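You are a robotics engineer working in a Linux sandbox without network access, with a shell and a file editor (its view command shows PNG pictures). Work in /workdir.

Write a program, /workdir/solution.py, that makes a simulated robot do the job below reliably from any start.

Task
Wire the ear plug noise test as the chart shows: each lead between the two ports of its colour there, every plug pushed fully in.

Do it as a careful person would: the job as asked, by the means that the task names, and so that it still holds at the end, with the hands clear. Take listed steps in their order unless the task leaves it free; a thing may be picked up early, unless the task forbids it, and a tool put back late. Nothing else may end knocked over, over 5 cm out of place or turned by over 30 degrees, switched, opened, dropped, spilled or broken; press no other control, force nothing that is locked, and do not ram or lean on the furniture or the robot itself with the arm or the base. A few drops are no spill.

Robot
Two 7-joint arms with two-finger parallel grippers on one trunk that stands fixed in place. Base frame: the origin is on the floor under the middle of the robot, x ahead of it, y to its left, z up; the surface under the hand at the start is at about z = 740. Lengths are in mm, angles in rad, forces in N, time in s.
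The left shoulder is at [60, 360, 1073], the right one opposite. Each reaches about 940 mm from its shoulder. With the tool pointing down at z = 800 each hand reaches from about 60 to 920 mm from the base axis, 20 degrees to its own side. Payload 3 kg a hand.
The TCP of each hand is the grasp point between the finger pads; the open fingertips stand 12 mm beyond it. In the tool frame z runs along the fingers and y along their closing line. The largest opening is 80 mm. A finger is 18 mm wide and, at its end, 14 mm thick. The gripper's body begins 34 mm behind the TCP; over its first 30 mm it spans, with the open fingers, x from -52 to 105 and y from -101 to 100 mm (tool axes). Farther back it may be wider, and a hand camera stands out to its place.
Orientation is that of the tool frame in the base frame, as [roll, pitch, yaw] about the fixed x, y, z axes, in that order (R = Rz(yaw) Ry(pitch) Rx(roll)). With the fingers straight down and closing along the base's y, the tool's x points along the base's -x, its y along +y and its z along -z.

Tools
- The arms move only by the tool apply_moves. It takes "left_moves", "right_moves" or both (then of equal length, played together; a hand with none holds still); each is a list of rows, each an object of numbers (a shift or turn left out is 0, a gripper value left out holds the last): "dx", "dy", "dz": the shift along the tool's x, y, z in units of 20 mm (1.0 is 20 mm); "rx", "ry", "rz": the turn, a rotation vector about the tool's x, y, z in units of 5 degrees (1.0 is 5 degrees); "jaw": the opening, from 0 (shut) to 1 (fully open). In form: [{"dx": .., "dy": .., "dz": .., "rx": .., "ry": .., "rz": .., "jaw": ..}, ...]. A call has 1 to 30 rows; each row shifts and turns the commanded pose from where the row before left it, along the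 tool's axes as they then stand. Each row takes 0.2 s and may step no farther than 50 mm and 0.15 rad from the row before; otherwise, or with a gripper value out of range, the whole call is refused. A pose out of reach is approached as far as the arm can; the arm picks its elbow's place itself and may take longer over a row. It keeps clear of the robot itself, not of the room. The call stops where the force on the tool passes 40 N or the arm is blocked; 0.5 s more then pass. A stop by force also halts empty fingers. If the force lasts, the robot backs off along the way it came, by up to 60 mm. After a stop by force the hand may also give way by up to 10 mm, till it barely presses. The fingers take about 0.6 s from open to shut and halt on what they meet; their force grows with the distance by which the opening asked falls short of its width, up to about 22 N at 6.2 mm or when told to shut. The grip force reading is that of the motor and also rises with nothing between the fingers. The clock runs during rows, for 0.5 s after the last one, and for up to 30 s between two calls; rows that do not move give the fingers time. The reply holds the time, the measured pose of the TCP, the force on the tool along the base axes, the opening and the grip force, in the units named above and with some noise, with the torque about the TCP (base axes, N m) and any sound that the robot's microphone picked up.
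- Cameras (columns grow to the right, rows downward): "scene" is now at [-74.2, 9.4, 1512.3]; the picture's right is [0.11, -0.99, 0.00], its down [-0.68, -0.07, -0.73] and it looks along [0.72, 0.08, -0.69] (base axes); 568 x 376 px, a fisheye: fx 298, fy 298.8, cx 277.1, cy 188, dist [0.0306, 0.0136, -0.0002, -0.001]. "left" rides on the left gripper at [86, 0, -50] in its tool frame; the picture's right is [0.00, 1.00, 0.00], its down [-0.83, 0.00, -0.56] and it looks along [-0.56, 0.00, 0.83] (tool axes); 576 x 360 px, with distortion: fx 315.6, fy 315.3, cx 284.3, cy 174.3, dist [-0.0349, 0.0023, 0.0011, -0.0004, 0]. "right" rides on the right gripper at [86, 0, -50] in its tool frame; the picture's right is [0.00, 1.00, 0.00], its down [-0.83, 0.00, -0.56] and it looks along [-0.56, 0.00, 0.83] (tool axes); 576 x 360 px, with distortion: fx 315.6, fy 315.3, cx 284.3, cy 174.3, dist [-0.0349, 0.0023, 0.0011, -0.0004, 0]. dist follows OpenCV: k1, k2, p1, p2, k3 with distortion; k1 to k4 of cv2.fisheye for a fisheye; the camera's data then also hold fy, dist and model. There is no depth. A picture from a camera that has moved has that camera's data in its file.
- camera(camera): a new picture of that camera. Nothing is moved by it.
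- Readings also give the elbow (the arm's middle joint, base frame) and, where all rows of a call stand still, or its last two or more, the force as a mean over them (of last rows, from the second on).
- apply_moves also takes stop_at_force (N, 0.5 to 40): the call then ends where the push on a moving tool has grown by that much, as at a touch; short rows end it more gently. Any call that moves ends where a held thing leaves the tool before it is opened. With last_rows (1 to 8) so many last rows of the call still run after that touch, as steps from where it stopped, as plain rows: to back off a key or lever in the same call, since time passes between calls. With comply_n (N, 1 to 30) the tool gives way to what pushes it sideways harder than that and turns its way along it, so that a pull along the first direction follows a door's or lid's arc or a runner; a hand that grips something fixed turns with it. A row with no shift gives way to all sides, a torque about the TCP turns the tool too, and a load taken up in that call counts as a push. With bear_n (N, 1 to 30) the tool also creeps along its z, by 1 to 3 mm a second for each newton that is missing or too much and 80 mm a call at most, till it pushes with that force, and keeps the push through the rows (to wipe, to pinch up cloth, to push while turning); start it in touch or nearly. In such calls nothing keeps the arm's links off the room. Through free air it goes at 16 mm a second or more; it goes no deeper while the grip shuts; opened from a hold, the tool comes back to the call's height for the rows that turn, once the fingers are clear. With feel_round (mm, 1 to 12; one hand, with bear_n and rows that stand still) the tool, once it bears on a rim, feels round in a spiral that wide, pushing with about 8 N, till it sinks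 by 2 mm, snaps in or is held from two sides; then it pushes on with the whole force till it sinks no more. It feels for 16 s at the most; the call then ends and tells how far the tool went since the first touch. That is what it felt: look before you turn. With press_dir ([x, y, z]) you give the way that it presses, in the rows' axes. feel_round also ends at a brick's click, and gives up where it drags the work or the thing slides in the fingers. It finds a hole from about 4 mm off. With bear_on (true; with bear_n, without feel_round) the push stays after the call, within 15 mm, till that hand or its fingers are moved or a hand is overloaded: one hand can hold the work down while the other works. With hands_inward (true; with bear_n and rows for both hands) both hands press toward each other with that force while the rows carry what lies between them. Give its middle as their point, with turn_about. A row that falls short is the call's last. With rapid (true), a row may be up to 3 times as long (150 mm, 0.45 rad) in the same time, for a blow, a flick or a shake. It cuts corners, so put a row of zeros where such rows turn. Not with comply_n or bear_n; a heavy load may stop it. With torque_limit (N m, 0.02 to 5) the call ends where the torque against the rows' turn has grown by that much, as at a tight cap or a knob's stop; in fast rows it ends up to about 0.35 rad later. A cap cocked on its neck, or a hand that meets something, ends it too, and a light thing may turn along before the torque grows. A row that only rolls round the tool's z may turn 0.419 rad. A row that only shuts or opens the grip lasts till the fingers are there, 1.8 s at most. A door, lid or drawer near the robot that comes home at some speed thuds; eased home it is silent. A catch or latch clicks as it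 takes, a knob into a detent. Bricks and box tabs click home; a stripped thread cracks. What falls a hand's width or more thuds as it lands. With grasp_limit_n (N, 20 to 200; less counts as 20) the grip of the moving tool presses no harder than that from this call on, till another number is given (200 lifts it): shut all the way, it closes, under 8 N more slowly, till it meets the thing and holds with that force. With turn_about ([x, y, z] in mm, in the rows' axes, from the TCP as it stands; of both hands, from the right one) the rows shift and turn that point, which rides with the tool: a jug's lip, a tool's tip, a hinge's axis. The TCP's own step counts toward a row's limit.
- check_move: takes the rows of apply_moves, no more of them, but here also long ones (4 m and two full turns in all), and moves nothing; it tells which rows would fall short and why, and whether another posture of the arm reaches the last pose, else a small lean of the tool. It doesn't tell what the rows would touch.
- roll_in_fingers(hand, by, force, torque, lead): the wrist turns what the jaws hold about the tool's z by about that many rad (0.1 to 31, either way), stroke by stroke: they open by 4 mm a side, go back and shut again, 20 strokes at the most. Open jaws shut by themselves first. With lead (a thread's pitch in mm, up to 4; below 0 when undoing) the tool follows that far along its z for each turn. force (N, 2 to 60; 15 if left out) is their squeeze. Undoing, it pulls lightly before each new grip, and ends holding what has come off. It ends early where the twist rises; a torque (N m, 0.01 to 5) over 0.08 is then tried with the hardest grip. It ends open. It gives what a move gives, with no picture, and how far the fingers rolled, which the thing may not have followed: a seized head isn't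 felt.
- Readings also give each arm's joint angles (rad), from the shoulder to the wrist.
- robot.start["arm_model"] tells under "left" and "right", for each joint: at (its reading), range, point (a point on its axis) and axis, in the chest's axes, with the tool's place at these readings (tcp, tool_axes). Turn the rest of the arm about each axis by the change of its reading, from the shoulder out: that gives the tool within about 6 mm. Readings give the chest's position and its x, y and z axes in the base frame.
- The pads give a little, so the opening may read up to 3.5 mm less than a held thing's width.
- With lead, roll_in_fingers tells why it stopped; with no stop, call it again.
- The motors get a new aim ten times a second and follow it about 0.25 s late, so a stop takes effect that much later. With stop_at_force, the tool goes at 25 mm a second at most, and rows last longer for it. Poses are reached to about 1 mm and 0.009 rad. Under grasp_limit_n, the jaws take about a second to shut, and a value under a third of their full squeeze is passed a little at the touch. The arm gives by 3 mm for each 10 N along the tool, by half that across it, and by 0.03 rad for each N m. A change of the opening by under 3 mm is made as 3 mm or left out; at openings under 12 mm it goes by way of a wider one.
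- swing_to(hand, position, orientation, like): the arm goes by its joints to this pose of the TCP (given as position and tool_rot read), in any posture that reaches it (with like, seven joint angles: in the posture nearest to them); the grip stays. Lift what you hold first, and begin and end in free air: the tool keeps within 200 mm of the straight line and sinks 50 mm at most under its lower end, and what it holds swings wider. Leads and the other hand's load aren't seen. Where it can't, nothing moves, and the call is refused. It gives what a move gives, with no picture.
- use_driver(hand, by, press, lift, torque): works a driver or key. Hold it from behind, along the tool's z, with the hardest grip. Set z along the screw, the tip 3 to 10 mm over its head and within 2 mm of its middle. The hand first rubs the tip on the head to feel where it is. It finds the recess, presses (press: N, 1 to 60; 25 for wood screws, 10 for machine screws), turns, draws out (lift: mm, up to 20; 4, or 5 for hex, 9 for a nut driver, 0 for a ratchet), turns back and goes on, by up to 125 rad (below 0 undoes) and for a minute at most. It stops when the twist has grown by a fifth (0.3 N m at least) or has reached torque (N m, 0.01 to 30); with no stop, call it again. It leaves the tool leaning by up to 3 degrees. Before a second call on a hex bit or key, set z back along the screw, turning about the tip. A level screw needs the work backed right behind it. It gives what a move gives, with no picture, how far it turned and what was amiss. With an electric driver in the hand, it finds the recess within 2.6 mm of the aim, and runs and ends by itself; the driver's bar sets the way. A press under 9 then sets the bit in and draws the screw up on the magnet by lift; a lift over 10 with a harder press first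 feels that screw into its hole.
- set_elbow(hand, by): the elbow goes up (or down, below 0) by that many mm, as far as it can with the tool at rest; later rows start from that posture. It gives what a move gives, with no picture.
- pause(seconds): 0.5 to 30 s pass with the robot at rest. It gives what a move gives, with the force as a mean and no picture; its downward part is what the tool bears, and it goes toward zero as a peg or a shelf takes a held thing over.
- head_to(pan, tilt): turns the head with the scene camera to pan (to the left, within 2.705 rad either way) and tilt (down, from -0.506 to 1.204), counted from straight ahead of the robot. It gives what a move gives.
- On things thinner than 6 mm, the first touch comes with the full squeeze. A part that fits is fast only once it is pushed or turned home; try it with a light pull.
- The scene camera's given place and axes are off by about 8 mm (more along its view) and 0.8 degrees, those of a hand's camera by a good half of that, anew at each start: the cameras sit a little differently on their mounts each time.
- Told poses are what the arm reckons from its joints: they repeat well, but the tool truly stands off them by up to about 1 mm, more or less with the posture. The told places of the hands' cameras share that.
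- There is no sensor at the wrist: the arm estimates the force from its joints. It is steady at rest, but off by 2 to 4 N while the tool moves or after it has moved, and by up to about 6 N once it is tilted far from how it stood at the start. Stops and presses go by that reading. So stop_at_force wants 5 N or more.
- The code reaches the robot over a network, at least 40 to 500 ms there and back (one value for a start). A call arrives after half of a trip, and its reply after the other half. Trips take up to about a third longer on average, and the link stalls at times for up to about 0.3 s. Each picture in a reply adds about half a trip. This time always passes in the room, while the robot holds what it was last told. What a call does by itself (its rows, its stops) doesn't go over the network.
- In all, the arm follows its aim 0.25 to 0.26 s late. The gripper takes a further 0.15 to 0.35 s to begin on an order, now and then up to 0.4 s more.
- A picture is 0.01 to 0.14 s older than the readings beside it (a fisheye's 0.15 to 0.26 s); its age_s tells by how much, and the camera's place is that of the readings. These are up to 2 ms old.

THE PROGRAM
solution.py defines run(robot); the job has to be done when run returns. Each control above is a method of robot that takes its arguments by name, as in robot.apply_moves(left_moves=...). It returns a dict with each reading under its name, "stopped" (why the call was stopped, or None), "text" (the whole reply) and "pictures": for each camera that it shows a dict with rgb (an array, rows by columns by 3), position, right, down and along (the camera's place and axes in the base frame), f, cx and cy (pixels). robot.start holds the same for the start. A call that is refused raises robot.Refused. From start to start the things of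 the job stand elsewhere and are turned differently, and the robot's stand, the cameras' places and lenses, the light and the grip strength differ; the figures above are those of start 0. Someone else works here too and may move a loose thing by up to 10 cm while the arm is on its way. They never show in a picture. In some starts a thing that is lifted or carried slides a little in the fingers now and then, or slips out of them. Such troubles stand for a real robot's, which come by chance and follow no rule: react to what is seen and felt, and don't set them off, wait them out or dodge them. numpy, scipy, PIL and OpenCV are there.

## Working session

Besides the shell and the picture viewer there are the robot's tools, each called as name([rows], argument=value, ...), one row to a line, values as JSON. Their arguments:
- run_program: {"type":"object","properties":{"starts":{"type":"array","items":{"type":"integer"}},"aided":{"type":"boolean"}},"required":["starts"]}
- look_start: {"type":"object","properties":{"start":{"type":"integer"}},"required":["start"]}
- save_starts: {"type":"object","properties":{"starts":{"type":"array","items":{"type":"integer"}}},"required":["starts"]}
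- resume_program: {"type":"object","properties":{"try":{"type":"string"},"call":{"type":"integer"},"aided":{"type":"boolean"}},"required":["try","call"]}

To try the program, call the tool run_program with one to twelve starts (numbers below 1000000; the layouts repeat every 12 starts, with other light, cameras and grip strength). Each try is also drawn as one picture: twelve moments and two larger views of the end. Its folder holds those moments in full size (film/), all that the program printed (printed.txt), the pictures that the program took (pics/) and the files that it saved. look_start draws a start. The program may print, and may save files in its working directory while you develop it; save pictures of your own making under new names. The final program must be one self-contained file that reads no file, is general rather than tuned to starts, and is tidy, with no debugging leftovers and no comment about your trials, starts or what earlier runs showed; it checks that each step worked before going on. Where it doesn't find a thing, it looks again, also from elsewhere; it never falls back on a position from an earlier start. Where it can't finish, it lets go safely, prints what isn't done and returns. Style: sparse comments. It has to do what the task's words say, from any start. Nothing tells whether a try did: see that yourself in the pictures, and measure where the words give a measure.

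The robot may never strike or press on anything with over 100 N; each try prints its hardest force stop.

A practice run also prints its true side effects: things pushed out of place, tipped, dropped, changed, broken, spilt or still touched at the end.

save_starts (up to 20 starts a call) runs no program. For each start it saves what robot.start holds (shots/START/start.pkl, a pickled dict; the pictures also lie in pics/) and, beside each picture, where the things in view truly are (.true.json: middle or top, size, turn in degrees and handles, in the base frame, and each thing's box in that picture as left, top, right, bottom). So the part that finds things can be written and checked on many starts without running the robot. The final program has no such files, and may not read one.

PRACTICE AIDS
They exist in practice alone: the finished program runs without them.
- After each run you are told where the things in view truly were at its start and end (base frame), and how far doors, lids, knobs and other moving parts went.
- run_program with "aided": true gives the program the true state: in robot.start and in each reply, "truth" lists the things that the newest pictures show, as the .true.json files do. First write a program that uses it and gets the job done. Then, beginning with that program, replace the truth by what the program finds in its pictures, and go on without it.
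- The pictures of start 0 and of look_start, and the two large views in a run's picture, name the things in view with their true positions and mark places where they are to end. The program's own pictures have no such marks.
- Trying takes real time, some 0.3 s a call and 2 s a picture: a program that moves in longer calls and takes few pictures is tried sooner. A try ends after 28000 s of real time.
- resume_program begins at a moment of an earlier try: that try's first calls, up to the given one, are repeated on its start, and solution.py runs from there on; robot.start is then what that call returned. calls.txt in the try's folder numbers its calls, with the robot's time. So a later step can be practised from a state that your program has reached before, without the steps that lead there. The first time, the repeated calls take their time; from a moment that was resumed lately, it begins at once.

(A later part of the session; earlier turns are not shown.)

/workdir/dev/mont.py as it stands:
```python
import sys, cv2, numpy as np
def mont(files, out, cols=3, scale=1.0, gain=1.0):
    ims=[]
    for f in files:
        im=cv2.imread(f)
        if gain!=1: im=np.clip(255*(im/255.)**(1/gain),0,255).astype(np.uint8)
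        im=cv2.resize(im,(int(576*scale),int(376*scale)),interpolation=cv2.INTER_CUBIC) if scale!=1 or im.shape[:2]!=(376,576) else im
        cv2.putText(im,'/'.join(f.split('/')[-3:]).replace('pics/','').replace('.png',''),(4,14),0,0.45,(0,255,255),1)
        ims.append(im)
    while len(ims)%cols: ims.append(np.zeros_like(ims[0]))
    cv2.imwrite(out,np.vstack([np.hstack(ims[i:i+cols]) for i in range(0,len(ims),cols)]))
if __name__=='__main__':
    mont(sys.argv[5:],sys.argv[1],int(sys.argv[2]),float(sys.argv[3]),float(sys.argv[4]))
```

```bash
cd /workdir; sed -n 360,500p runs/041_start123/log.txt | cut -c1-200 | sed 's/stopped in row.*limit at/LIMIT/; s/(the readings.*//'
```

```text
   play 1 {'stop_at_force': 30} [584.1  28.7 788. ] F [-2.7  4.7  0.5] op 13.9 q [ 0.1  0.8  0.6  1.9  1.8 -0.2 -2.3]  
  push [-14.1   0.   -0.8]  F [-5.3  1.   0.5]
   play 1 {'stop_at_force': 30} [585.   27.7 788.3] F [-5.5  8.5  1. ] op 13.9 q [ 0.1  0.8  0.6  1.9  1.8 -0.2 -2.3]  
  push [-12.8   0.1  -0.5]  F [-10.    1.2   1. ]
   play 1 {'stop_at_force': 30} [586.2  25.3 788.2] F [-8.5  7.1 -1.1] op 13.9 q [ 0.1  0.8  0.7  1.8  1.8 -0.3 -2.3]  
  push [-10.1  -0.5  -0.6]  F [-10.9  -2.   -1.1]
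   play 1 {'stop_at_force': 30} [586.8  23.4 787.9] F [-11.9   9.6  -0.2] op 13.9 q [ 0.1  0.9  0.7  1.8  1.8 -0.3 -2.3]  
  push [-8.3 -1.3 -0.9]  F [-15.   -3.   -0.2]
   play 1 {'stop_at_force': 30} [587.5  21.9 788. ] F [-12.8  10.4   0.3] op 13.9 q [ 0.1  0.9  0.7  1.8  1.8 -0.3 -2.3]  
  push [-6.7 -1.7 -0.8]  F [-16.2  -3.1   0.3]
   play 1 {'stop_at_force': 30} [588.1  20.1 788.1] F [-14.2  10.    1.8] op 13.9 q [ 0.1  0.9  0.7  1.8  1.8 -0.3 -2.3]  
  push [-4.9 -2.4 -0.7]  F [-16.8  -4.5   1.8]
   play 1 {'stop_at_force': 30} [588.4  18.7 788. ] F [-13.2   9.4   0.6] op 13.9 q [ 0.1  0.9  0.7  1.8  1.8 -0.3 -2.3]  
  push [-3.7 -3.1 -0.8]  F [-15.7  -4.1   0.6]
   play 1 {'stop_at_force': 30} [588.6  18.4 788. ] F [-17.2  10.4   1.9] op 13.9 q [ 0.1  0.9  0.7  1.8  1.8 -0.3 -2.3]  
  push [-3.3 -3.1 -0.8]  F [-19.   -6.5   1.9]
   play 1 {'stop_at_force': 30} [589.8  17.2 788. ] F [-16.    7.8  -1.5] op 13.9 q [ 0.   0.9  0.7  1.8  1.8 -0.3 -2.3]  
  push [-1.6 -3.  -0.8]  F [-16.3  -7.2  -1.5]
   play 1 {'stop_at_force': 30} [590.6  16.4 787.6] F [-16.5   9.4   0.8] op 13.9 q [ 0.   0.9  0.7  1.8  1.8 -0.3 -2.3]  
  push [-0.5 -2.9 -1.2]  F [-17.8  -6.6   0.8]
   play 1 {'stop_at_force': 30} [591.4  15.9 787.7] F [-17.4  10.1   0.8] op 13.9 q [ 0.   0.9  0.8  1.8  1.8 -0.3 -2.4]  
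  push [ 0.4 -2.6 -1.1]  F [-18.9  -6.8   0.8]
   play 1 {'stop_at_force': 30} [591.9  14.9 788.2] F [-17.    9.3  -0.5] op 14.2 q [ 0.   0.9  0.8  1.8  1.8 -0.4 -2.4]  
  push [ 1.5 -2.8 -0.6]  F [-18.   -7.1  -0.5]
   play 1 {'stop_at_force': 30} [592.3  14.7 788.2] F [-21.3  10.6   2.8] op 14.2 q [ 0.   0.9  0.8  1.8  1.8 -0.4 -2.4]  
  push [ 1.9 -2.7 -0.6]  F [-21.8  -9.5   2.8]
   play 1 {'stop_at_force': 30} [592.3  14.7 788.2] F [-21.   10.8  -0.2] op 14.2 q [ 0.   0.9  0.8  1.8  1.8 -0.4 -2.4]  
  push [ 1.9 -2.7 -0.6]  F [-21.8  -9.2  -0.2]
   play 1 {'stop_at_force': 30} [592.9  13.9 788.5] F [-23.4  10.8   0.3] op 14.2 q [ 0.   0.9  0.8  1.7  1.8 -0.4 -2.4]  
  push [ 2.9 -2.7 -0.3]  F [-23.3 -11.    0.3]
   play 1 {'stop_at_force': 30} [593.   13.8 788.5] F [-23.7  10.8   0.4] op 14.2 q [ 0.   0.9  0.8  1.7  1.8 -0.4 -2.4]  
  push [ 3.  -2.7 -0.3]  F [-23.5 -11.2   0.4]
   play 1 {'stop_at_force': 30} [594.5  12.3 789. ] F [-23.9  10.6   2.1] op 14.2 q [ 0.   0.9  0.8  1.7  1.8 -0.4 -2.4]  
  push [ 5.2 -2.5  0.2]  F [-23.5 -11.5   2.1]
   play 1 {'stop_at_force': 30} [595.1  11.3 789.3] F [-23.5  11.5   1.5] op 14.2 q [ 0.   1.   0.8  1.7  1.8 -0.4 -2.4]  
  push [ 6.3 -2.7  0.5]  F [-23.9 -10.6   1.5]
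   play 1 {'stop_at_force': 30} [596.2  10.5 789.7] F [-23.6  12.3   1.7] op 14.2 q [ 0.   1.   0.8  1.7  1.8 -0.4 -2.4]  
  push [ 7.6 -2.4  0.9]  F [-24.6 -10.2   1.7]
   play 1 {'stop_at_force': 30} [597.1   9.5 790. ] F [-24.9  13.3   2.8] op 14.2 q [ 0.   1.   0.8  1.7  1.8 -0.4 -2.4]  
  push [ 9.  -2.3  1.2]  F [-26.2 -10.5   2.8]
   play 1 {'stop_at_force': 30} [597.6   8.6 790.1] F [-24.2  13.3   1.6] op 14.2 q [ 0.   1.   0.8  1.7  1.8 -0.4 -2.4]  
  push [10.  -2.5  1.3]  F [-25.7 -10.    1.6]
   play 1 {'stop_at_force': 30} [598.5   8.1 790.5] F [-24.3  12.3   1.1] op 13.9 q [ 0.   1.   0.8  1.7  1.8 -0.4 -2.4]  
  push [10.9 -2.2  1.7]  F [-25.  -10.7   1.1]
   play 1 {'stop_at_force': 30} [599.1   7.2 790.8] F [-24.2  12.8   2. ] op 13.9 q [ 0.   1.   0.8  1.7  1.8 -0.4 -2.5]  
  push [12.  -2.3  2. ]  F [-25.4 -10.3   2. ]
   play 1 {'stop_at_force': 30} [601.4   4.8 792.3] F [-22.1  12.    2.2] op 13.9 q [ 0.   1.   0.8  1.7  1.8 -0.4 -2.4]  
  push [15.3 -2.1  3.5]  F [-23.4  -9.2   2.2]
   play 1 {'stop_at_force': 30} [603.3   4.  794.5] F [-3.2  2.2 -2.5] op 13.5 q [ 0.   1.   0.8  1.7  1.8 -0.4 -2.4]  LIMIT 43 N (the
  push [17.2 -1.1  5.7]  F [-3.7 -1.  -2.5]
   play 1 {'stop_at_force': 30} [603.8   3.6 794.3] F [-13.5   8.9   7.2] op 13.5 q [ 0.   1.   0.8  1.7  1.8 -0.4 -2.4]  
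  push [17.8 -1.   5.5]  F [-15.5  -4.6   7.2]
   play 1 {'stop_at_force': 30} [606.9   1.2 801.8] F [0.1 0.6 5.6] op 0.0 q [ 0.   0.9  0.8  1.7  1.8 -0.4 -2.4]  LIMIT 78 N (the rea
  push [21.6 -0.2 13. ]  F [-0.4  0.5  5.6]
   play 3 {'stop_at_force': 30} [607.9   1.1 801.8] F [-10.2   9.3  26.3] op 0.0 q [ 0.1  0.9  0.8  1.7  1.8 -0.4 -2.4]  
  push [22.3  0.5 13. ]  F [-13.7  -1.8  26.3]
   play 3 {'stop_at_force': 30} [608.5   2.4 802.3] F [-1.4  3.8  7.2] op 0.0 q [ 0.   0.9  0.8  1.7  1.8 -0.4 -2.4]  LIMIT 46 N (the 
  push [21.7  1.8 13.5]  F [-3.8  1.4  7.2]
   play 3 {'stop_at_force': 30} [608.5   2.4 802. ] F [-9.8 11.7 25.9] op 0.0 q [ 0.   0.9  0.8  1.7  1.8 -0.4 -2.4]  
  push [21.7  1.8 13.2]  F [-15.3   0.   25.9]
   play 3 {'stop_at_force': 30} [608.7   3.  802.2] F [-3.4  4.3  7.7] op 0.0 q [ 0.   0.9  0.8  1.7  1.8 -0.4 -2.4]  LIMIT 44 N (the 
  push [21.4  2.4 13.4]  F [-5.5  0.2  7.7]
   play 3 {'stop_at_force': 30} [608.7   2.9 801.9] F [-11.4  12.8  27. ] op 0.0 q [ 0.   0.9  0.8  1.7  1.8 -0.4 -2.4]  
  push [21.5  2.3 13.1]  F [-17.1  -0.5  27. ]
   play 3 {'stop_at_force': 30} [609.    4.  802.4] F [-2.8  5.7  8.3] op 0.0 q [ 0.   0.9  0.8  1.7  1.8 -0.4 -2.4]  LIMIT 45 N (the 
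  push [20.8  3.3 13.6]  F [-6.2  1.5  8.3]
   play 3 {'stop_at_force': 30} [608.9   4.  802. ] F [-8.6 12.9 26.3] op 0.0 q [ 0.   0.9  0.8  1.7  1.8 -0.4 -2.4]  
  push [20.8  3.2 13.2]  F [-15.4   1.7  26.3]
   play 3 {'stop_at_force': 30} [609.4   4.5 802.3] F [-3.9  5.4  9. ] op 0.0 q [ 0.   0.9  0.8  1.7  1.8 -0.4 -2.4]  LIMIT 45 N (the 
  push [20.7  3.9 13.5]  F [-6.6  0.5  9. ]
   play 3 {'stop_at_force': 30} [609.3   4.4 801.9] F [-9.4 12.8 25.8] op 0.0 q [ 0.1  0.9  0.8  1.7  1.8 -0.4 -2.4]  
  push [20.7  3.7 13.1]  F [-15.8   1.   25.8]
   play 3 {'stop_at_force': 30} [609.5   5.5 802.1] F [-2.8  4.8  7.4] op 0.0 q [ 0.1  0.9  0.8  1.7  1.8 -0.4 -2.4]  LIMIT 44 N (the 
  push [20.   4.6 13.3]  F [-5.5  0.9  7.4]
   play 3 {'stop_at_force': 30} [609.3   5.3 801.6] F [-8.  14.5 25.2] op 0.0 q [ 0.1  0.9  0.7  1.7  1.8 -0.4 -2.4]  
  push [20.   4.3 12.8]  F [-16.3   3.2  25.2]
   play 3 {'stop_at_force': 30} [609.5   6.3 802.5] F [-3.2  6.9  8.4] op 0.0 q [ 0.1  0.9  0.8  1.7  1.8 -0.4 -2.4]  LIMIT 46 N (the 
  push [19.4  5.1 13.7]  F [-7.3  2.   8.4]
   play 3 {'stop_at_force': 30} [609.1   6.2 802. ] F [-7.5 14.1 29.1] op 0.0 q [ 0.1  0.9  0.7  1.7  1.8 -0.4 -2.4]  
  push [19.2  4.7 13.2]  F [-15.6   3.3  29.1]
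   play 3 {'stop_at_force': 30} [609.6   6.8 802.3] F [-4.2  6.2  9. ] op 0.0 q [ 0.1  0.9  0.8  1.7  1.8 -0.4 -2.4]  LIMIT 47 N (the 
  push [19.1  5.5 13.5]  F [-7.4  0.8  9. ]
   play 3 {'stop_at_force': 30} [609.4   6.7 801.8] F [-6.1 14.3 26.6] op 0.0 q [ 0.1  0.9  0.7  1.7  1.8 -0.4 -2.3]  
  push [19.   5.3 13. ]  F [-14.9   4.5  26.6]
   play 3 {'stop_at_force': 30} [610.    7.3 802.5] F [-3.4  5.5 10.5] op 0.0 q [ 0.1  0.9  0.7  1.7  1.8 -0.4 -2.3]  LIMIT 47 N (the 
   play 2 {'stop_at_force': 30} [612.9   5.6 802.9] F [-7.2  7.2  6.8] op 0.0 q [ 0.1  0.9  0.8  1.7  1.8 -0.4 -2.4]  
  pushed level meter RIGHT  slid 18.9 short 0.0 F [-10.1  -0.9   6.8]
   play 1 {} [612.5   6.1 801.9] F [-2.9  4.9  4.4] op 25.7 q [ 0.1  0.9  0.8  1.7  1.8 -0.4 -2.4]  
   play 7 {} [582.3  33.9 872.2] F [1.4 1.5 0.5] op 26.1 q [-0.   0.7  0.8  1.9  1.9 -0.4 -2.5]  
   play 1 {} [581.3  41.7 872.3] F [0.3 1.2 0.5] op 26.1 q [-0.2  0.8  1.   1.8  2.  -0.4 -2.6]  
  picture 60 left
   play 3 {} [523.7 133.6 904.8] F [-0.4  2.   0.5] op 79.9 q [-0.5  0.6  1.2  2.1  2.2 -0.5 -2.7]  
  picture 61 left
   play 3 {} [438.   41.8 904.8] F [1.4 2.4 0.2] op 79.9 q [ 0.2  0.3  0.7  2.3  2.  -0.4 -1.8]  
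  picture 62 left
   play 6 {} [584.1 175.2 903.6] F [-1.   2.5  0.3] op 79.9 q [-0.5  0.7  0.9  1.8  2.7 -0.6 -3.6]  
   play 3 {} [585.  176.3 902.8] F [-1.1  1.2  1.4] op 79.9 q [-0.5  0.7  0.9  1.8  2.7 -0.6 -3.7]  
   play 2 {} [585.7 177.8 902.6] F [-0.2  1.9  1.1] op 79.9 q [-0.5  0.7  0.9  1.8  2.7 -0.6 -3.7]  
  STALL in travel
   play 3 {} [584.9 177.8 901.6] F [-0.5  2.7  1.3] op 79.9 q [-0.5  0.7  0.9  1.8  2.7 -0.6 -3.7]  
   play 2 {} [584.1 177.5 903.8] F [ 0.6  2.6 -0.2] op 79.9 q [-0.5  0.7  0.9  1.8  2.7 -0.6 -3.7]  
   play 2 {} [582.4 177.5 905.9] F [-0.1  2.5  0.3] op 79.9 q [-0.5  0.7  0.9  1.8  2.7 -0.6 -3.6]  
   swing [-0.2  0.4 -0.6] [ 0.1 -0.1 -0.2] q [ 0.7  0.2 -0.5  2.2  0.6  0.7 -1.4] 
   play 2 {} [623.9 210.8 904.8] F [0.7 2.4 1.8] op 79.9 q [ 0.6  0.3 -0.4  2.2  0.9  0.6 -1.7]  
  picture 63 left
  level meter [637.3   8.7 779.9] -45.1
   play 3 {} [616.6 218.5 970. ] F [0.3 2.1 0.8] op 79.9 q [ 0.6  0.2 -0.4  2.2  0.6  0.7 -1.4]  
   swing [-0.2  0.2 -0.4] [-0.2  0.1  0.1] q [ 0.2  0.5 -0.2  1.4 -0.   1.3 -0.8] 
  picture 64 left
   swing [-0.3 -0.4 -0.1] [ 0.1  0.  -0.1] q [ 0.4  0.1  0.   2.  -0.1  1.2 -0.4] 
  picture 65 left
   swing [ 0.6  0.2 -0.2] [-0.1  0.  -0.1] q [ 0.6 -0.   0.2  2.2 -0.   1.2 -0.1] 
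  picture 66 left
  inspect test ears LEFT [-2.  -0.5  0. ] 0.62
  inspect level meter RIGHT [ 4. -1.  2.] 0.64
   play 4 {} [537.3  15.1 915.3] F [0.6 0.8 1. ] op 79.9 q [ 0.5  0.3  0.1  2.1 -0.1  0.8 -0.1]  
  picture 67 left
  inspect closer level meter RIGHT [ 5.  -0.5  0. ] 0.71 False
   play 2 {} [594.   70.7 915.5] F [ 0.8  2.3 -0.4] op 79.9 q [ 0.4  0.4  0.1  2.  -0.1  0.8 -0.3]  
  picture 68 left
  inspect closer level meter RIGHT [ 5.  -0.5  0. ] 0.72 False
MAP map11_survey clock 535.1
  press in level meter RIGHT [ 5.  -0.5  0. ]
   play 4 {} [562.7  45.8 855.1] F [-0.1  2.5  0.6] op 26.1 q [ 0.1  0.5  0.4  2.4  0.2 -0.2 -0.5]  
   play 3 {} [581.5  26.5 813.3] F [0.3 4.  1.6] op 26.1 q [ 0.2  0.6  0.3  2.2  0.2 -0.2 -0.5]  
   play 1 {} [582.4  26.8 813.1] F [0.1 3.7 1.6] op 26.1 q [ 0.2  0.6  0.3  2.2  0.2 -0.2 -0.5]  
   play 1 {} [581.3  26.4 813.3] F [0.5 3.  0.9] op 26.1 q [ 0.2  0.6  0.3  2.2  0.2 -0.2 -0.5]  
   play 1 {} [582.1  27.3 812.1] F [-0.3  2.8 -0.1] op 26.1 q [ 0.2  0.6  0.3  2.2  0.2 -0.2 -0.5]  
   play 12 {'stop_at_force': 8} [594.8  14.7 784.1] F [-0.8  2.7  2. ] op 26.1 q [ 0.3  0.7  0.3  2.1  0.2 -0.2 -0.5]  
   play 1 {} [593.6  13.9 784. ] F [-2.2  2.1  0.2] op 13.9 q [ 0.3  0.7  0.3  2.1  0.2 -0.2 -0.5]  
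  push [-7.5 -0.8 -1.8]  F [-3.  -0.1  0.2]
   play 1 {'stop_at_force': 30} [594.   13.6 783.8] F [-8.2  7.5  2.6] op 13.9 q [ 0.3  0.7  0.3  2.1  0.2 -0.2 -0.5]  
  push [-7.  -0.7 -2. ]  F [-11.1  -0.5   2.6]
   play 1 {'stop_at_force': 30} [595.6  11.8 784. ] F [-8.6  7.8  0.5] op 13.9 q [ 0.3  0.7  0.3  2.1  0.2 -0.2 -0.5]  
  push [-4.6 -0.8 -1.8]  F [-11.6  -0.6   0.5]
   play 1 {'stop_at_force': 30} [596.9  10.5 783.9] F [-7.8  7.2  1.2] op 13.9 q [ 0.3  0.7  0.3  2.1  0.2 -0.2 -0.5]  
  push [-2.8 -0.8 -1.9]  F [-10.6  -0.4   1.2]
   play 1 {'stop_at_force': 30} [598.7   8.6 783.9] F [-9.3  8.3  1.5] op 13.9 q [ 0.3  0.7  0.3  2.1  0.2 -0.2 -0.5] snap 
  push [-0.1 -0.9 -1.9] snap F [-12.4  -0.7   1.5]
   play 2 {'stop_at_force': 30} [598.7   8.6 783.6] F [-3.7  3.6  3.5] op 13.9 q [ 0.3  0.7  0.3  2.1  0.2 -0.2 -0.5]  
  pushed level meter RIGHT snap slid -0.1 short 0.0 F [-5.2 -0.1  3.5]
```

```bash
cd /workdir; ls runs/041_start128/*.jpg | tr '\n' ' '; cat dev/pics.py; cat dev/off.py
```

```text
runs/041_start128/map01_survey.jpg runs/041_start128/map02_close.jpg runs/041_start128/map03_survey.jpg runs/041_start128/map04_close.jpg runs/041_start128/map05_survey.jpg runs/041_start128/map06_close.jpg runs/041_start128/map07_survey.jpg runs/041_start128/map08_close.jpg runs/041_start128/map09_survey.jpg runs/041_start128/map10_close.jpg runs/041_start128/map11_survey.jpg runs/041_start128/map12_close.jpg runs/041_start128/map13_survey.jpg runs/041_start128/map14_close.jpg runs/041_start128/map15_survey.jpg runs/041_start128/map16_close.jpg runs/041_start128/map17_survey.jpg runs/041_start128/map18_close.jpg runs/041_start128/map19_survey.jpg runs/041_start128/map20_close.jpg runs/041_start128/map21_survey.jpg runs/041_start128/map22_close.jpg runs/041_start128/map23_survey.jpg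 runs/041_start128/map24_close.jpg import sys,glob,subprocess
# pics.py run cols scale gain n...
r=glob.glob('/workdir/runs/%s*'%sys.argv[1])[0]
fs=[f for f in sorted(glob.glob(r+'/pics/*.png'),key=lambda f:int(f.split('/')[-1].split('_')[0])) if not f.split('/')[-1].startswith('000')]
sel=[fs[int(a)-1] if a.isdigit() else glob.glob(r+'/map%02d*.jpg'%int(a[1:]))[0] for a in sys.argv[5:]]
subprocess.run(['python3','/workdir/dev/mont.py','/tmp/m.png']+sys.argv[2:5]+sel)
import sys,glob,json,re,importlib.util,pickle
import numpy as np, cv2
np.set_printoptions(precision=2,suppress=True,linewidth=200)
src=''.join(open(f).read() for f in sorted(glob.glob('/workdir/src/*.py')))
open('/tmp/all.py','w').write(src)
exec(compile(src,'/tmp/all.py','exec'))
def load(path,mount):
    path=path.replace('.png','')
    d=json.load(open(path+'.json')); d['rgb']=cv2.imread(path+'.png')[...,::-1].copy()
    return View(d,mount)
def save(f,im): cv2.imwrite(f,np.ascontiguousarray(np.clip(im,0,255).astype(np.uint8)[...,::-1]) if im.ndim==3 else im)
def truth(s):
    T={}
    for c in ['scene','left','right']:
        for t in json.load(open('/workdir/shots/%d/pics/000_%s.true.json'%(s%12,c)))['things']:
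            if 'size' in t: T[(t['name'],tuple(t['centre']))]=t
    return list(T.values())
def tile(ims,cols):
    h=max(i.shape[0] for i in ims); w=max(i.shape[1] for i in ims)
    ims=[np.pad(i,((0,h-i.shape[0]),(0,w-i.shape[1]),(0,0))) for i in ims]
    while len(ims)%cols: ims.append(np.zeros_like(ims[0]))
    return np.vstack([np.hstack(ims[i:i+cols]) for i in range(0,len(ims),cols)])
COL=dict(red=(255,0,0),yellow=(255,255,0),green=(0,255,0),blue=(0,120,255))
def drawmap(M):
    im=np.zeros(M.points.shape,np.float32)
    for i,v in enumerate(M.sources): im[M.source==i]=v.sample(v.rgb,M.points[M.source==i])*.7*M.seen[M.source==i][:,None]
    for k in PIGMENTS: im[M.gaps[k]==0]=np.array(COL[k])*.75
    im[M.gap_aloft==0]=im[M.gap_aloft==0]*.6+100
    im=np.ascontiguousarray(im.astype(np.uint8))
    I=lambda p: tuple(int(round(x)) for x in M.cell(p))
    for p in M.plugs:
        cv2.arrowedLine(im,I(p.middle),I(p.middle+50*heading(p.deg)),(255,255,255),1)
        for q in p.cable[::2]: cv2.circle(im,I(q),1,(255,255,255),-1)
    return im
def bench008(s):
    P=np.load('dev/ports%d.npy'%s); m=np.array([t for t in truth(s) if t['name']=='level meter'][0]['centre'])
    if len(P)==7: P=np.vstack([at_height(m+340*heading(45)+52*heading(135),780.5),P])
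    b=Bench(at_height(P.mean(0),740),-45.); i=0
    for d in b.devices:
        p=P[i:i+len(d.sockets)]; i+=len(p); d.face=p.mean(0); d.deg=bearing(p[0]-p[-1])-90 if len(p)>1 else -45
    b.align()
    for so,c in zip(b.sockets,'yellow blue red yellow blue red green green'.split()): so.colour=c
    return b
def runpics(run):
    r=glob.glob('/workdir/runs/%s*'%run)[0]; L=open(r+'/log.txt').read()
    mount=np.array(eval(re.findall(r'mount (\[.*\])',L)[0]))
    fs=[f for f in sorted(glob.glob(r+'/pics/*.png'),key=lambda f:int(f.split('/')[-1].split('_')[0])) if not f.split('/')[-1].startswith('000')]
    return r,L,mount,fs
def state(run,n,filled=None):
    """bench and views of map number n"""
    r,L,mount,fs=runpics(run)
    st=pickle.load(open(glob.glob(r+'/map%02d*.pkl'%n)[0],'rb'))
    b=Bench(st['middle'],st['deg'])
    b.limits=st['limits']
    for d,(f,deg) in zip(b.devices,st['devices']): d.face,d.deg=f,deg
    for s,(c,f,h) in zip(b.sockets,st['sockets']): s.colour,s.filled,s.home=c,f,h
    return b,[load(fs[i-1],mount) for i in st['views']],st
```

```bash
cd /workdir; sed -n 318,360p runs/041_start123/log.txt | cut -c1-200; grep -n "^  level meter" runs/041_start123/log.txt;  python3 dev/pics.py 041_start123 3 1 1.2 58 59 60
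```

```text
   play 5 {} [684.9 279.2 970.1] F [1.2 1.8 1.3] op 25.7 q [-0.8  0.4  0.9  2.1 -0.2  0.5 -0.6]  
   swing [-0.2  0.2 -0.4] [-0.2  0.  -0.1] q [ 0.2  0.5 -0.2  1.4 -0.   1.3 -0.8] 
  picture 53 left
   swing [-0.3 -0.1 -0.1] [-0.   0.2  0.1] q [ 0.4  0.1 -0.   2.  -0.1  1.2 -0.4] 
  picture 54 left
   swing [-1.  -0.2  0.3] [0.2 0.2 0.1] q [ 0.6 -0.   0.2  2.2 -0.   1.2 -0.1] 
  picture 55 left
  inspect test ears LEFT [-3.  -0.5  0. ] 0.61
MAP map09_survey clock 422.3
options [('r', 276, 149, 47, 1, 0), ('r', -184, 115, -132, 1, 0), ('y', -123, 168, -131, 1, 0), ('y', 336, 200, 46, 1, 0), ('g', 186, 166, 45, 1, 0), ('g', -274, 147, -135, 1, 0), ('b', -226, 135, -10
  shut in? blue -226.0 inf 1.0
  shut in? green -274.0 0.0 0.0
   play 11 {} [472.1  16.8 864.8] F [0.5 1.3 1.9] op 79.9 q [ 0.4  0.3  0.3  2.3  0.2  0.6 -1.8]  
  picture 56 left
MAP map10_close clock 427.3
   play 3 {} [482.9  28.4 875.2] F [0.8 0.1 0.5] op 21.8 q [ 0.1  0.4  0.4  2.2  0.5  0.8 -2.2]  
   play 1 {} [482.9  28.4 875.2] F [0.6 0.2 0.4] op 21.8 q [ 0.1  0.4  0.4  2.2  0.5  0.8 -2.2]  
   play 10 {'stop_at_force': 9} [482.5  28.1 776.9] F [0.6 1.3 0.7] op 21.8 q [ 0.2  0.6  0.4  2.1  0.5  0.7 -2.3]  
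   play 1 {} [482.6  28.1 775.1] F [1.  1.1 1.9] op 21.8 q [ 0.2  0.6  0.4  2.1  0.5  0.6 -2.3]  
   play 18 {'stop_at_force': 6} [482.6  27.9 755.5] F [0.4 2.  1.8] op 21.8 q [ 0.2  0.7  0.4  2.1  0.5  0.6 -2.3]  stopped in row 18 (left hand): TOUCH; the commanded pose now lies on the row's line,
  down: off [-0.2 -0.2  0.6]
  grip red -172.0 116.0 -133 skew 0 tilt 31 behind 27 -> level meter RIGHT back 0
   play 1 {} [482.6  27.9 755.5] F [0.6 1.8 1.3] op 13.9 q [ 0.2  0.7  0.4  2.1  0.5  0.6 -2.3]  
   play 19 {'stop_at_force': 9} [542.8  79.8 833.4] F [-0.5  1.9  0.9] op 13.9 q [ 0.1  0.5  0.5  2.2  1.9 -0.1 -2.2]  
   play 1 {} [543.2  80.2 818. ] F [-0.5  2.5  1. ] op 13.9 q [ 0.2  0.5  0.4  2.1  2.  -0.  -2.3]  
  picture 57 left
  held [ 0.9  1.6 -1. ] 0.66
   play 2 {} [555.4  90.2 817.8] F [-1.   1.7  0.2] op 13.9 q [ 0.1  0.6  0.5  2.1  1.9 -0.1 -2.3]  
  picture 58 left
  held [ 0.9  2.  -0.5] 0.55
   play 3 {} [530.4  69.6 818.1] F [-0.2  2.   1.7] op 13.9 q [ 0.3  0.5  0.4  2.1  2.1 -0.  -2.4]  
  picture 59 left
  held [ 1.6  1.9 -0.5] 0.68
   play 2 {'stop_at_force': 9} [564.8  51.8 788.7] F [0.4 3.4 0.2] op 13.9 q [ 0.3  0.7  0.4  2.   2.  -0.1 -2.4]  
   play 1 {} [570.5  44.5 789.1] F [-0.9  3.3  0. ] op 13.9 q [ 0.2  0.7  0.4  1.9  1.9 -0.1 -2.3]  
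   play 14 {'stop_at_force': 6} [578.9  34.9 788.3] F [-1.3  2.8 -0.2] op 13.9 q [ 0.2  0.7  0.5  1.9  1.9 -0.2 -2.3]  
  poke 0 0 depth 7.8 side 0.0 up -0.5
  push [-22.2   0.   -0.5]  F [-3.   0.8 -0.2]
   play 1 {'stop_at_force': 30} [580.4  33.1 788.1] F [-2.9  5.6  0.2] op 13.9 q [ 0.2  0.8  0.5  1.9  1.8 -0.2 -2.3]  
  push [-19.8   0.   -0.7]  F [-6.2  1.4  0.2]
   play 1 {'stop_at_force': 30} [581.7  31.1 788.5] F [-3.3  6.2 -0.2] op 13.9 q [ 0.1  0.8  0.6  1.9  1.8 -0.2 -2.3]  
  push [-17.5  -0.3  -0.3]  F [-6.9  1.5 -0.2]
   play 1 {'stop_at_force': 30} [584.1  28.7 788. ] F [-2.7  4.7  0.5] op 13.9 q [ 0.1  0.8  0.6  1.9  1.8 -0.2 -2.3]  
42:  level meter [631.3  17.  780.5] -50.7
138:  level meter [631.6  14.9 780.5] -50.0
465:  level meter [637.3   8.7 779.9] -45.1
```

View /tmp/m.png

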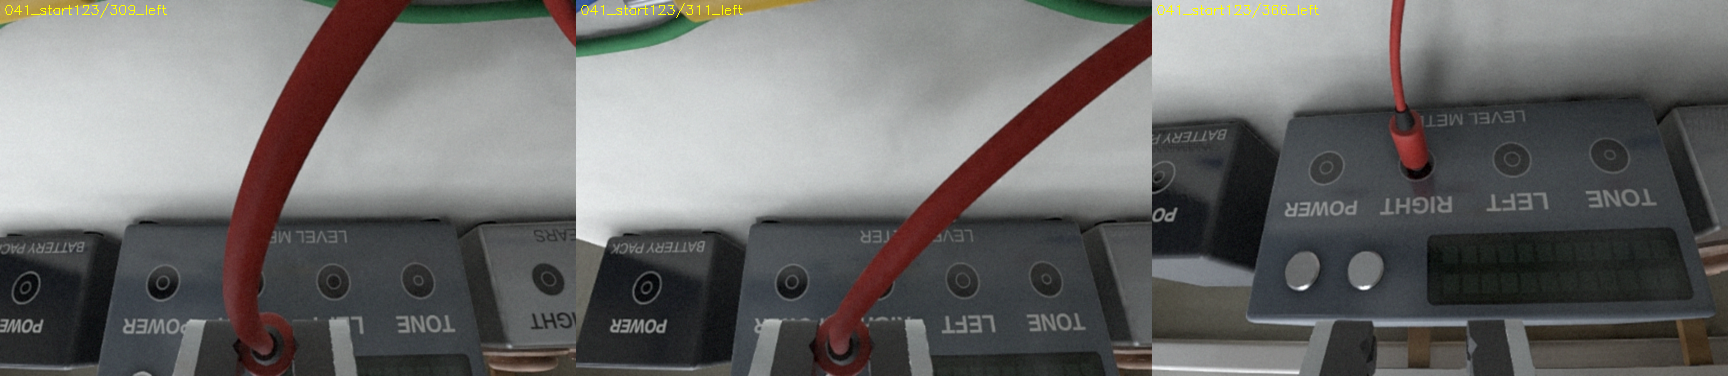

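```bash
cd /workdir; sed -n 40,140p runs/041_start123/log.txt | grep -v "picture" | cut -c1-170 | sed 's/stopped in row.*TOUCH.*/TOUCH/' | sed -n 18,52p; python3 dev/pics.py 041_start128 1 1 1.2 m11 m12 m14
```

```text
   play 2 {} [863.6 256.7 788.7] F [-0.8  2.2  1. ] op 22.1 q [-0.2  1.1  0.5  1.3  0.7  0.3 -1.5]  
   play 29 {'stop_at_force': np.int64(21)} [875.4 252.9 786.4] F [-1.7  4.   1. ] op 22.1 q [-0.2  1.2  0.5  1.2  0.6  0.3 -1.5]  TOUCH
  push back speaker INPUT by 10.1 True
   play 1 {} [867.7 259.1 798.7] F [1.1 2.1 0.7] op 22.1 q [-0.2  1.1  0.5  1.3  0.6  0.3 -1.5]  
   play 1 {} [864.  257.3 800.8] F [0.  2.9 1.8] op 22.1 q [-0.2  1.1  0.5  1.3  0.6  0.3 -1.5]  
   play 2 {} [863.5 257.6 789.3] F [-0.5  2.5  1.4] op 22.1 q [-0.2  1.1  0.5  1.3  0.6  0.3 -1.5]  
   play 29 {'stop_at_force': np.int64(26)} [875.7 253.2 786.2] F [-1.5  5.1  1.8] op 22.1 q [-0.2  1.2  0.4  1.2  0.6  0.3 -1.5]  TOUCH
  push back speaker INPUT by 10.1 True
   play 1 {} [868.  259.5 799.2] F [-0.3  2.5  0.4] op 22.1 q [-0.2  1.1  0.5  1.3  0.6  0.3 -1.5]  
   play 1 {} [863.1 257.  800.9] F [-0.3  2.5  1.5] op 22.1 q [-0.2  1.1  0.5  1.3  0.6  0.3 -1.5]  
   play 2 {} [832.5 290.2 870.7] F [-0.8  3.4  1. ] op 22.1 q [-0.4  0.9  0.6  1.6  0.7  0.3 -1.5]  
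   play 5 {} [761.7 365.5 969.3] F [ 0.7  0.5 -0.1] op 22.1 q [-0.2  0.5  0.2  1.8  0.3  0.7 -1.1]  
   swing [-0.4  0.3 -0.4] [ 0.1 -0.  -0.1] q [-1.1  0.9  1.5  2.5 -2.1  0.4  1.2] 
   play 3 {} [529.5  11.4 859.3] F [0.1 3.7 0.8] op 22.1 q [-0.7  1.2  1.2  2.2 -2.3  0.5  1.3]  
   play 4 {} [553.3 -13.2 789.3] F [-0.1  3.5  2.9] op 22.1 q [-0.6  1.3  1.1  2.1 -2.5  0.5  1.3]  
   play 29 {'stop_at_force': 21} [561.4 -21.6 790. ] F [-0.9  4.4  2.8] op 21.8 q [-0.6  1.3  1.1  2.  -2.4  0.5  1.2]  TOUCH
  push back level meter POWER by 0.5 True
   play 1 {} [553.2 -13.6 801.7] F [0.4 2.3 0.7] op 22.1 q [-0.6  1.3  1.1  2.1 -2.4  0.5  1.3]  
   play 7 {} [674.1  84.8 789.7] F [-0.3  3.3  1.7] op 22.1 q [-0.6  1.3  0.9  1.8 -2.1  0.2  0.9]  
   play 29 {'stop_at_force': np.int64(26)} [681.3  77.9 789.6] F [-2.3  6.   2.1] op 22.1 q [-0.6  1.3  0.9  1.7 -2.1  0.2  0.9]  TOUCH
  push back level meter TONE by -0.5 True
   play 1 {} [674.6  84.3 801.2] F [0.7 3.1 0.5] op 22.1 q [-0.6  1.2  0.9  1.8 -2.1  0.2  0.9]  
   play 2 {} [642.8 117.1 870.6] F [0.7 3.1 1.6] op 22.1 q [-0.8  1.   1.   2.  -2.   0.1  0.9]  
   play 5 {} [575.6 186.7 970.1] F [-0.1  1.5  0.6] op 22.1 q [-1.2  0.7  1.5  2.4 -1.   0.6  0.1]  
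   swing [-0.2 -0.4  0.2] [ 0.  -0.2  0. ] q [-0.6  0.4  0.8  2.2  1.2  0.2 -1.8] 
   play 3 {} [714.6 172.5 859.3] F [-0.1  3.3  1.8] op 22.1 q [-0.4  0.8  0.8  1.9  1.2 -0.1 -2. ]  
   play 4 {} [737.7 147.6 789. ] F [-0.6  2.4  2.1] op 22.1 q [-0.3  1.   0.8  1.7  1.2 -0.1 -2.1]  
   play 29 {'stop_at_force': 21} [756.7 134.5 787.5] F [-1.4  3.7  2.4] op 22.1 q [-0.2  1.   0.7  1.7  1.2 -0.1 -1.9]  TOUCH
  push back test ears RIGHT by 11.8 True
   play 2 {} [741.  150.7 800.6] F [0.5 2.8 1.3] op 22.1 q [-0.3  1.   0.8  1.7  1.2 -0.1 -2. ]  
   play 1 {} [738.4 148.3 800. ] F [-0.2  3.5  1.4] op 22.1 q [-0.3  1.   0.8  1.7  1.2 -0.1 -2.1]  
   play 3 {} [783.5 187.3 787.8] F [0.2 3.  2.2] op 22.1 q [-0.2  1.   0.6  1.6  1.1  0.1 -1.9]  
   play 29 {'stop_at_force': np.int64(21)} [799.5 177.1 787.1] F [-1.8  4.2  1. ] op 22.1 q [-0.1  1.   0.5  1.6  1.   0.1 -1.8]  TOUCH
  push back test ears LEFT by 7.8 True
   play 2 {} [786.3 189.7 799.4] F [-0.2  2.3  0.5] op 22.1 q [-0.2  1.   0.6  1.6  1.1  0.1 -1.8]  
```

View /tmp/m.png

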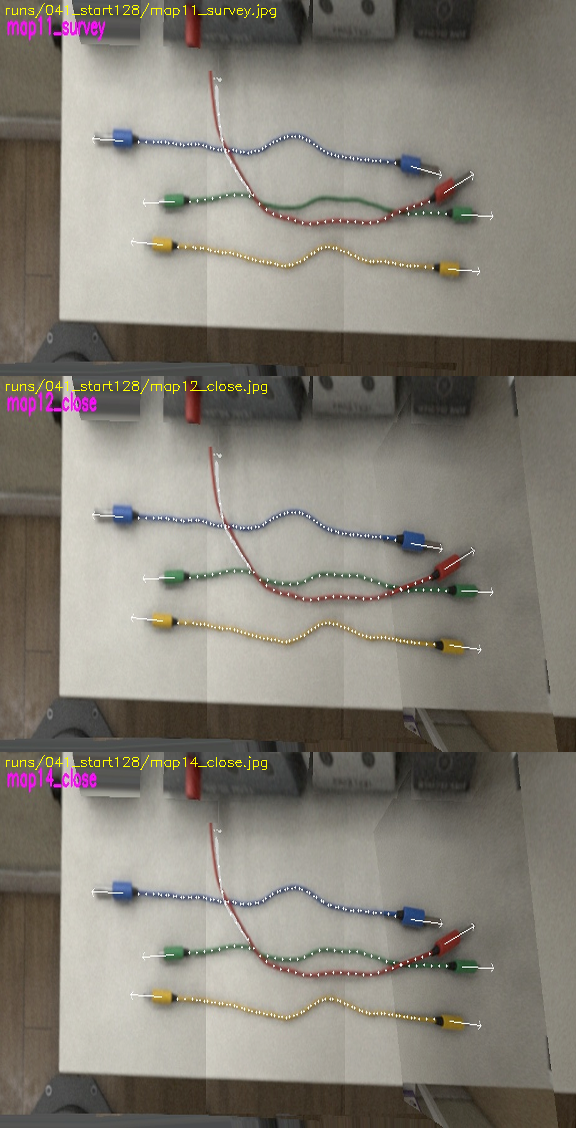

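```bash
cd /workdir; cat src/h_plan.py
```

```text
GRIP_TILT = 31.0
GRIP_BACK = 27.0
TAIL = BODY + RELIEF - GRIP_BACK
OVER_CABLE = 2 * CABLE_RADIUS + 0.4

# Cost, distance behind the plug's nose, skew and tilt of the grips from which a plug can go into a socket.
GRIPS = sorted((abs(skew) / 25 + (GRIP_TILT - tilt) / 7 + (GRIP_BACK - behind) / 10, behind, skew, tilt)
               for behind, skew, tilt in product((GRIP_BACK, 21, 16), (0, 15, -15, 29, -29), (GRIP_TILT, 24))
               if behind == 21 or skew == 0)

# A way to take a lead; `overhang` counts from the end of the plug's relief, below 0 on its body.
# With `lay`, the plug is moved to a better place, where the fingers may change to the hold `regrip`.
Hold = namedtuple("Hold", "pose width opening overhang forward cost lay regrip", defaults=[None, None])


def opening_for(width, play, skew=0):
    return min((width + 18 * np.sin(np.radians(abs(skew))) + play) / np.cos(np.radians(skew)), 80)


def stand_off(tilt):
    """How near to a tall face the TCP may come, for the box on the gripper's side."""
    return 52 * np.cos(np.radians(tilt)) - 41 * np.sin(np.radians(tilt)) + 3


def patch(places, degs, ahead, half):
    """Points that cover a rectangle on the table round each place; `ahead` is its range along the bearing."""
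    xs, ys = np.meshgrid(np.linspace(*ahead, int((ahead[1] - ahead[0]) / 5) + 2), np.linspace(-half, half, int(half / 2.5) + 2))
    return (np.asarray(places)[..., None, :] + xs.reshape(-1, 1) * heading(degs)[..., None, :]
            + ys.reshape(-1, 1) * heading(np.add(degs, 90))[..., None, :])


def under_fingers(places, degs, ahead, opening):
    side = heading(np.add(degs, 90)) * (opening / 2 + 7)
    return np.concatenate([patch(places + side, degs, ahead, 7), patch(places - side, degs, ahead, 7)], -2)


def times_tried(spots, tried, radius):
    return sum(np.linalg.norm((spots - place)[..., :2], axis=-1) < radius for place in tried)


def draw_back(table, plug):
    """The shift that takes a plug backward out from under other cables."""
    ahead = np.arange(-12, BODY / 2 + table.bench.pair(plug.colour)[0].kind.pin + 4, 2.0)
    crossed = table.at(table.gap(plug.colour), plug.middle + np.outer(ahead, heading(plug.deg))) < 1.5
    return -heading(plug.deg) * (ahead[-1] - ahead[crossed].min() + 4 if crossed.any() else 0)


def plan_grip(table, plug):
    """The best hold from which a plug can go straight into its socket, or None if something is in the way.

    In a skewed grip the closing fingers turn the plug into line."""
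    bench, kind = table.bench, table.bench.pair(plug.colour)[0].kind
    others, anything, other_plugs = table.gap(plug.colour), table.gap(), table.gap_to_plugs(plug)
    flanks = [patch(plug.middle + s * (kind.radius + 3) * heading(plug.deg + 90), plug.deg, (-12, 12), 0) for s in (-1, 1)]
    if not plug.score or table.enclosed(plug) or max(table.at(others, flank).min() for flank in flanks) < 1.5:
        return None
    back = draw_back(table, plug)
    for cost, behind, skew, tilt in GRIPS:
        deg, opening = plug.deg + skew, opening_for(2 * kind.radius, 7, skew)
        place = at_height(plug.middle - (behind - BODY / 2) * heading(plug.deg), TABLE + fingertip_drop(tilt))
        if (stand_off(tilt) - behind < min(kind.pin - 5, 14) and within_reach(place, deg, tilt)
                and clearance(bench, [place, place + back], deg, tilt, opening).min() > 4
                and (not skew or bench.distance(place + (behind + kind.pin) * heading(deg)) > 4)
                and table.at(others, patch(place, deg, (-6, 8), opening / 2 + 14)).min() > 0.5
                and table.at(anything, under_fingers(place, deg, (-6, 8), opening + 3)).min() > 0
                and table.at(table.gap_aloft, patch(place, deg, (-8, 14), opening / 2 + 14)).min() > 1
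                and table.at(other_plugs, patch(place, deg, (-12, 16), opening / 2 + 16)).min() > 0.5
                and (tilt < GRIP_TILT or table.at(other_plugs, patch(place, deg, (-122, -90), 15)).min() > 2)):
            return Hold(Pose(place, deg, tilt), 2 * kind.radius, opening, behind - BODY - RELIEF, True, cost)
    return None


def plan_pinch(table, plug, on_body, forward, tried):
    """The best way to take a lead by its cable, or by its plug with fingers that may close above other cables.

    A skewed pinch keeps the wide gripper off the devices."""
    others, anything, enclosed = table.gap(plug.colour), table.gap(), table.enclosed(plug)
    if on_body:
        if enclosed or not plug.score:
            return None
        width, overhangs = 2 * table.bench.pair(plug.colour)[0].kind.radius, np.arange(-35.0, -13, 3)
        spots = plug.middle - np.outer(overhangs + RELIEF + BODY / 2, heading(plug.deg))
        toward, postures = np.full(len(spots), plug.deg), product((0, 15, -15, 30, -30), (0, 24))
        crossed = table.at(others, patch(spots, toward, (-11, 11), 1.5)).min(1) < 1
        aloft = table.at(table.gap_aloft, patch(spots, toward, (-9, 9), width / 2 + 18)).min(1)
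        in_way = table.gap_to_plugs(plug)
        extra = np.abs(overhangs + 20) / 25 + 4 * np.clip(1 - aloft / 4, 0, 1) + np.where(crossed, np.inf, 0)
    else:
        index = np.arange(enclosed + 3, min(len(plug.cable) - 2, 62))
        index = index[table.bench.margin(plug.cable[index]) > -8]
        if not len(index):
            return None
        width, overhangs, spots = 2 * CABLE_RADIUS, plug.unseen + 4.0 * index, plug.cable[index]
        chords = plug.cable[index - 2] - plug.cable[index + 2]
        toward = np.degrees(np.arctan2(chords[:, 1], chords[:, 0]))
        postures = product((0, 25, -25, 45, -45, 58, -58, 69, -69), (8, 16, 24))
        in_way = np.minimum(others, table.gap_to_plugs())
        extra = 0.3 + index / 9 + (np.maximum(index - 20, 0) / 12.5) ** 2
    extra = extra + 1.5 * times_tried(spots, tried, 14)
    best = None
    for skew, tilt in postures:
        opening = opening_for(width, 7 if on_body else 10.6, skew)
        places = spots + np.outer(TABLE + fingertip_drop(tilt) - spots[:, 2], UP)
        degs = toward + skew + (0 if forward else 180)
        room = clearance(table.bench, places, degs, tilt, opening)
        landing = table.at(anything, under_fingers(places, degs, (-8, 8), opening + 3 * on_body)).min(1)
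        swept = patch(places, degs, (-9, 9), opening / 2 + 14)
        free = table.at(in_way, swept).min(1)
        blocked = (room < 4) | (free < 1) | ~within_reach(places, degs, tilt)
        if on_body:
            landing = np.where((landing < 0.7) | (table.at(others, swept).min(1) < 1), 0, 4)
            places[landing == 0, 2] += OVER_CABLE
        cost = (extra + (skew / (30 if on_body else 55)) ** 2 + tilt / 100 + np.clip(1 - room / 12, 0, 1)
                + np.clip(1 - landing / 4, 0, 1) + np.clip(1 - free / 5, 0, 1))
        cost[blocked | (landing < 0.7) & (tilt > 0)] = np.inf
        i = cost.argmin()
        if np.isfinite(cost[i]) and (best is None or cost[i] < best.cost):
            best = Hold(Pose(places[i], degs[i], tilt), width, opening, overhangs[i], forward, cost[i])
    return best


def anchor(bench, colour):
    """Where the cable leaves the end that is plugged in, if one is."""
    return next((s.out(BODY + RELIEF + 25) for s in bench.pair(colour) if s.filled), None)


def strain(socket, mate):
    """How much a lead's loose end, `mate`, is pulled or pushed about when the other goes into this socket."""
    return abs(np.linalg.norm(socket.out(65) - mate.middle) - 350) / 50


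def far_end(table, plug):
    """Where the other end of a plug's lead lies, and how much lead there is up to it."""
    fixed, mate, edge = anchor(table.bench, plug.colour), table.mate(plug), table.hangs_at(plug.colour)
    if fixed is not None:
        return fixed, CABLE_LENGTH + TAIL - 25
    if edge is not None and plug.score:
        return edge, min(np.linalg.norm(plug.middle - edge) + 60, CABLE_LENGTH)
    if mate:
        return mate.middle, CABLE_LENGTH + TAIL + 25
    return plug.cable[-1], 4.0 * len(plug.cable) + TAIL


def plan_lay(table, plug, hold, goal, tried):
    """The pose for letting go of a lead so that its plug lies free, if possible on the way to `goal`; and its cost.

    A springy cable bows outward between its ends, so each spot has one bearing at which the plug stays.
    One that lies on the inner side now will push its plug toward the table's edge."""
    bench, kind, tilt = table.bench, table.bench.pair(plug.colour)[0].kind, hold.pose.tilt if hold.overhang < 0 else 8
    (low, high), (root, length), loose = bench.limits, far_end(table, plug), anchor(bench, plug.colour) is None
    spots = lattice(bench.point(0, 0, TABLE + fingertip_drop(GRIP_TILT)), heading(bench.deg + 90), np.arange(low[0], high[0], 6),
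                    -heading(bench.deg), np.arange(56, high[1], 4)).reshape(-1, 3)
    span = np.linalg.norm((spots - root)[:, :2], axis=1)
    along = np.degrees(np.arctan2(spots[:, 1] - root[1], spots[:, 0] - root[0]))
    side, bow = np.sign(wrap(bench.deg - along)), 2 * np.sqrt(np.clip(1 - span / length, 0, 1))
    degs, bend = along + side * np.degrees(bow), side * np.degrees(bow) * max(hold.overhang - 20, 0) / length
    bulge = bench.out((spots + root) / 2 + (0.28 * length * bow)[:, None] * heading(along - 90 * side))
    ends, tips = spots - (TAIL + hold.overhang) * heading(degs - bend), spots + (GRIP_BACK + kind.pin) * heading(degs)
    turns = degs - 2 * bend + (0 if hold.forward else 180)
    inside = heading(along + 90 * side) @ (plug.cable[min(20, len(plug.cable) - 1):70].mean(0) - root)
    drift = 8 + 0.3 * max(hold.overhang - 25, 0) + np.clip(inside - 30, 0, None) * (0.2 + np.degrees(bow) / 80)
    drift = np.outer(drift, -heading(bench.deg))
    margin = np.minimum(bench.margin(ends + drift), bench.margin(tips + drift))
    keep = within_reach(spots, degs, GRIP_TILT) & within_reach(ends, turns, 0) & (bench.distance(tips) > 16)
    keep &= (margin > 0) & (span > 120) & (span < length + (100 if loose else -25))
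    if not keep.any():
        return None, np.inf
    others, plugs = table.gap(plug.colour), table.gap_to_plugs(plug)

    def crowding(image, ahead, half, wanted):
        return np.clip(1 - table.at(image, patch(spots[keep], degs[keep], ahead, half)).min(1) / wanted, 0, 1)

    way, eased = np.linalg.norm(spots - plug.middle, axis=1), min(330 if loose else 250, np.linalg.norm(plug.middle - root))
    if loose and plug.score and table.hangs_at(plug.colour) is not None:
        eased = length
    cost = (way / 300 + (way / 350) ** 2 + np.linalg.norm(spots - goal, axis=1) / 400 + 4 * np.clip(1 - margin / 45, 0, 1) ** 1.5
            + np.clip(bulge - high[1] - 25, 0, None) / 40 + np.clip(span - length, 0, None) / 50
            + np.clip(eased - span, 0, None) / 45 + 2 * times_tried(spots, tried, 25))
    cost[~keep] = np.inf
    cost[keep] += (4 * crowding(others, (-6, 9), kind.radius + 18, 12) + 2 * crowding(others, (9, GRIP_BACK), 5, 8)
                   + 0.3 * crowding(others, (GRIP_BACK, GRIP_BACK + kind.pin), 0, 8)
                   + 3 * crowding(plugs, (-TAIL - min(hold.overhang, 60) - 50, GRIP_BACK + kind.pin), 0, 30)
                   + 2.5 * crowding(plugs, (-122, -90), 0, 42)
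                   + 4 * crowding(table.gap_aloft, (-60, GRIP_BACK + kind.pin), 0, 20)
                   + 2 * crowding(table.gap_busy, (-120, GRIP_BACK), 0, 30)
                   + 5 * crowding(table.gap_to_loops(plug.colour), (-150, GRIP_BACK), 0, 45))
    best = np.argsort(cost)[:2000]
    room = np.minimum(*(clearance(bench, spots[best], degs[best] + off, GRIP_TILT, 22) for off in (-10, 10)))
    cost = cost[best] + 3 * np.clip(1 - room / 15, 0, 2)
    cost[clearance(bench, ends[best], turns[best], tilt, 25) < 10] = np.inf
    i = best[cost.argmin()]
    return Pose(at_height(ends[i], TABLE + fingertip_drop(tilt) + 6), turns[i], tilt), cost.min()


def pinches(table, plug, tried):
    options = (plan_pinch(table, plug, on_body, forward, tried) for on_body, forward in product((True, False), repeat=2))
    return [pinch for pinch in options if pinch is not None]


def plan_regrip(table, plug, pinch):
    """The grip for its socket that a plug allows once it is laid from a pinch on its body, or None."""
    middle = pinch.lay.place + (pinch.overhang + RELIEF + BODY / 2) * heading(pinch.lay.deg)
    laid = plug._replace(middle=middle, deg=pinch.lay.deg, cable=middle[None])
    grip = plan_grip(table.without(plug.colour), laid) if pinch.overhang < 0 and pinch.forward else None
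    return grip if grip is not None and grip.pose.deg == laid.deg else None


def plan_fetch(table, later, plug, goal, tried):
    """The best pinch of a plug's lead, with the place to lay it so that it is free in the map `later`; or None."""
    options = []
    for pinch in pinches(table, plug, tried):
        if all(pinch.cost < o.cost - 0.5 for o in options):
            lay, cost = plan_lay(later, plug, pinch, goal, tried)
            if np.isfinite(cost):
                pinch = pinch._replace(lay=lay, cost=pinch.cost + cost)
                regrip = plan_regrip(table, plug, pinch) if later is table else None
                options.append(pinch._replace(regrip=regrip, cost=pinch.cost - 1.5 * bool(regrip)))
    return min(options, key=lambda o: o.cost, default=None)


def shut_in(table, later, plug):
    """Whether a plug is hard to get at in the map `later`, and much easier now."""
    out = table.bench.out(plug.middle)
    if out < 175 and later.at(later.gap_to_loops(plug.colour), plug.middle) < 30:
        return True
    if out > 150 or plan_grip(later, plug) is not None:
        return False
    now, then = (min((pinch.cost for pinch in pinches(t, plug, [])), default=np.inf) for t in (table, later))
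    log('  shut in?', plug.colour, table.bench.left(plug.middle).round(), '%.1f %.1f' % (now, then))  #DBG
    return then > max(now + 2, 6)
```

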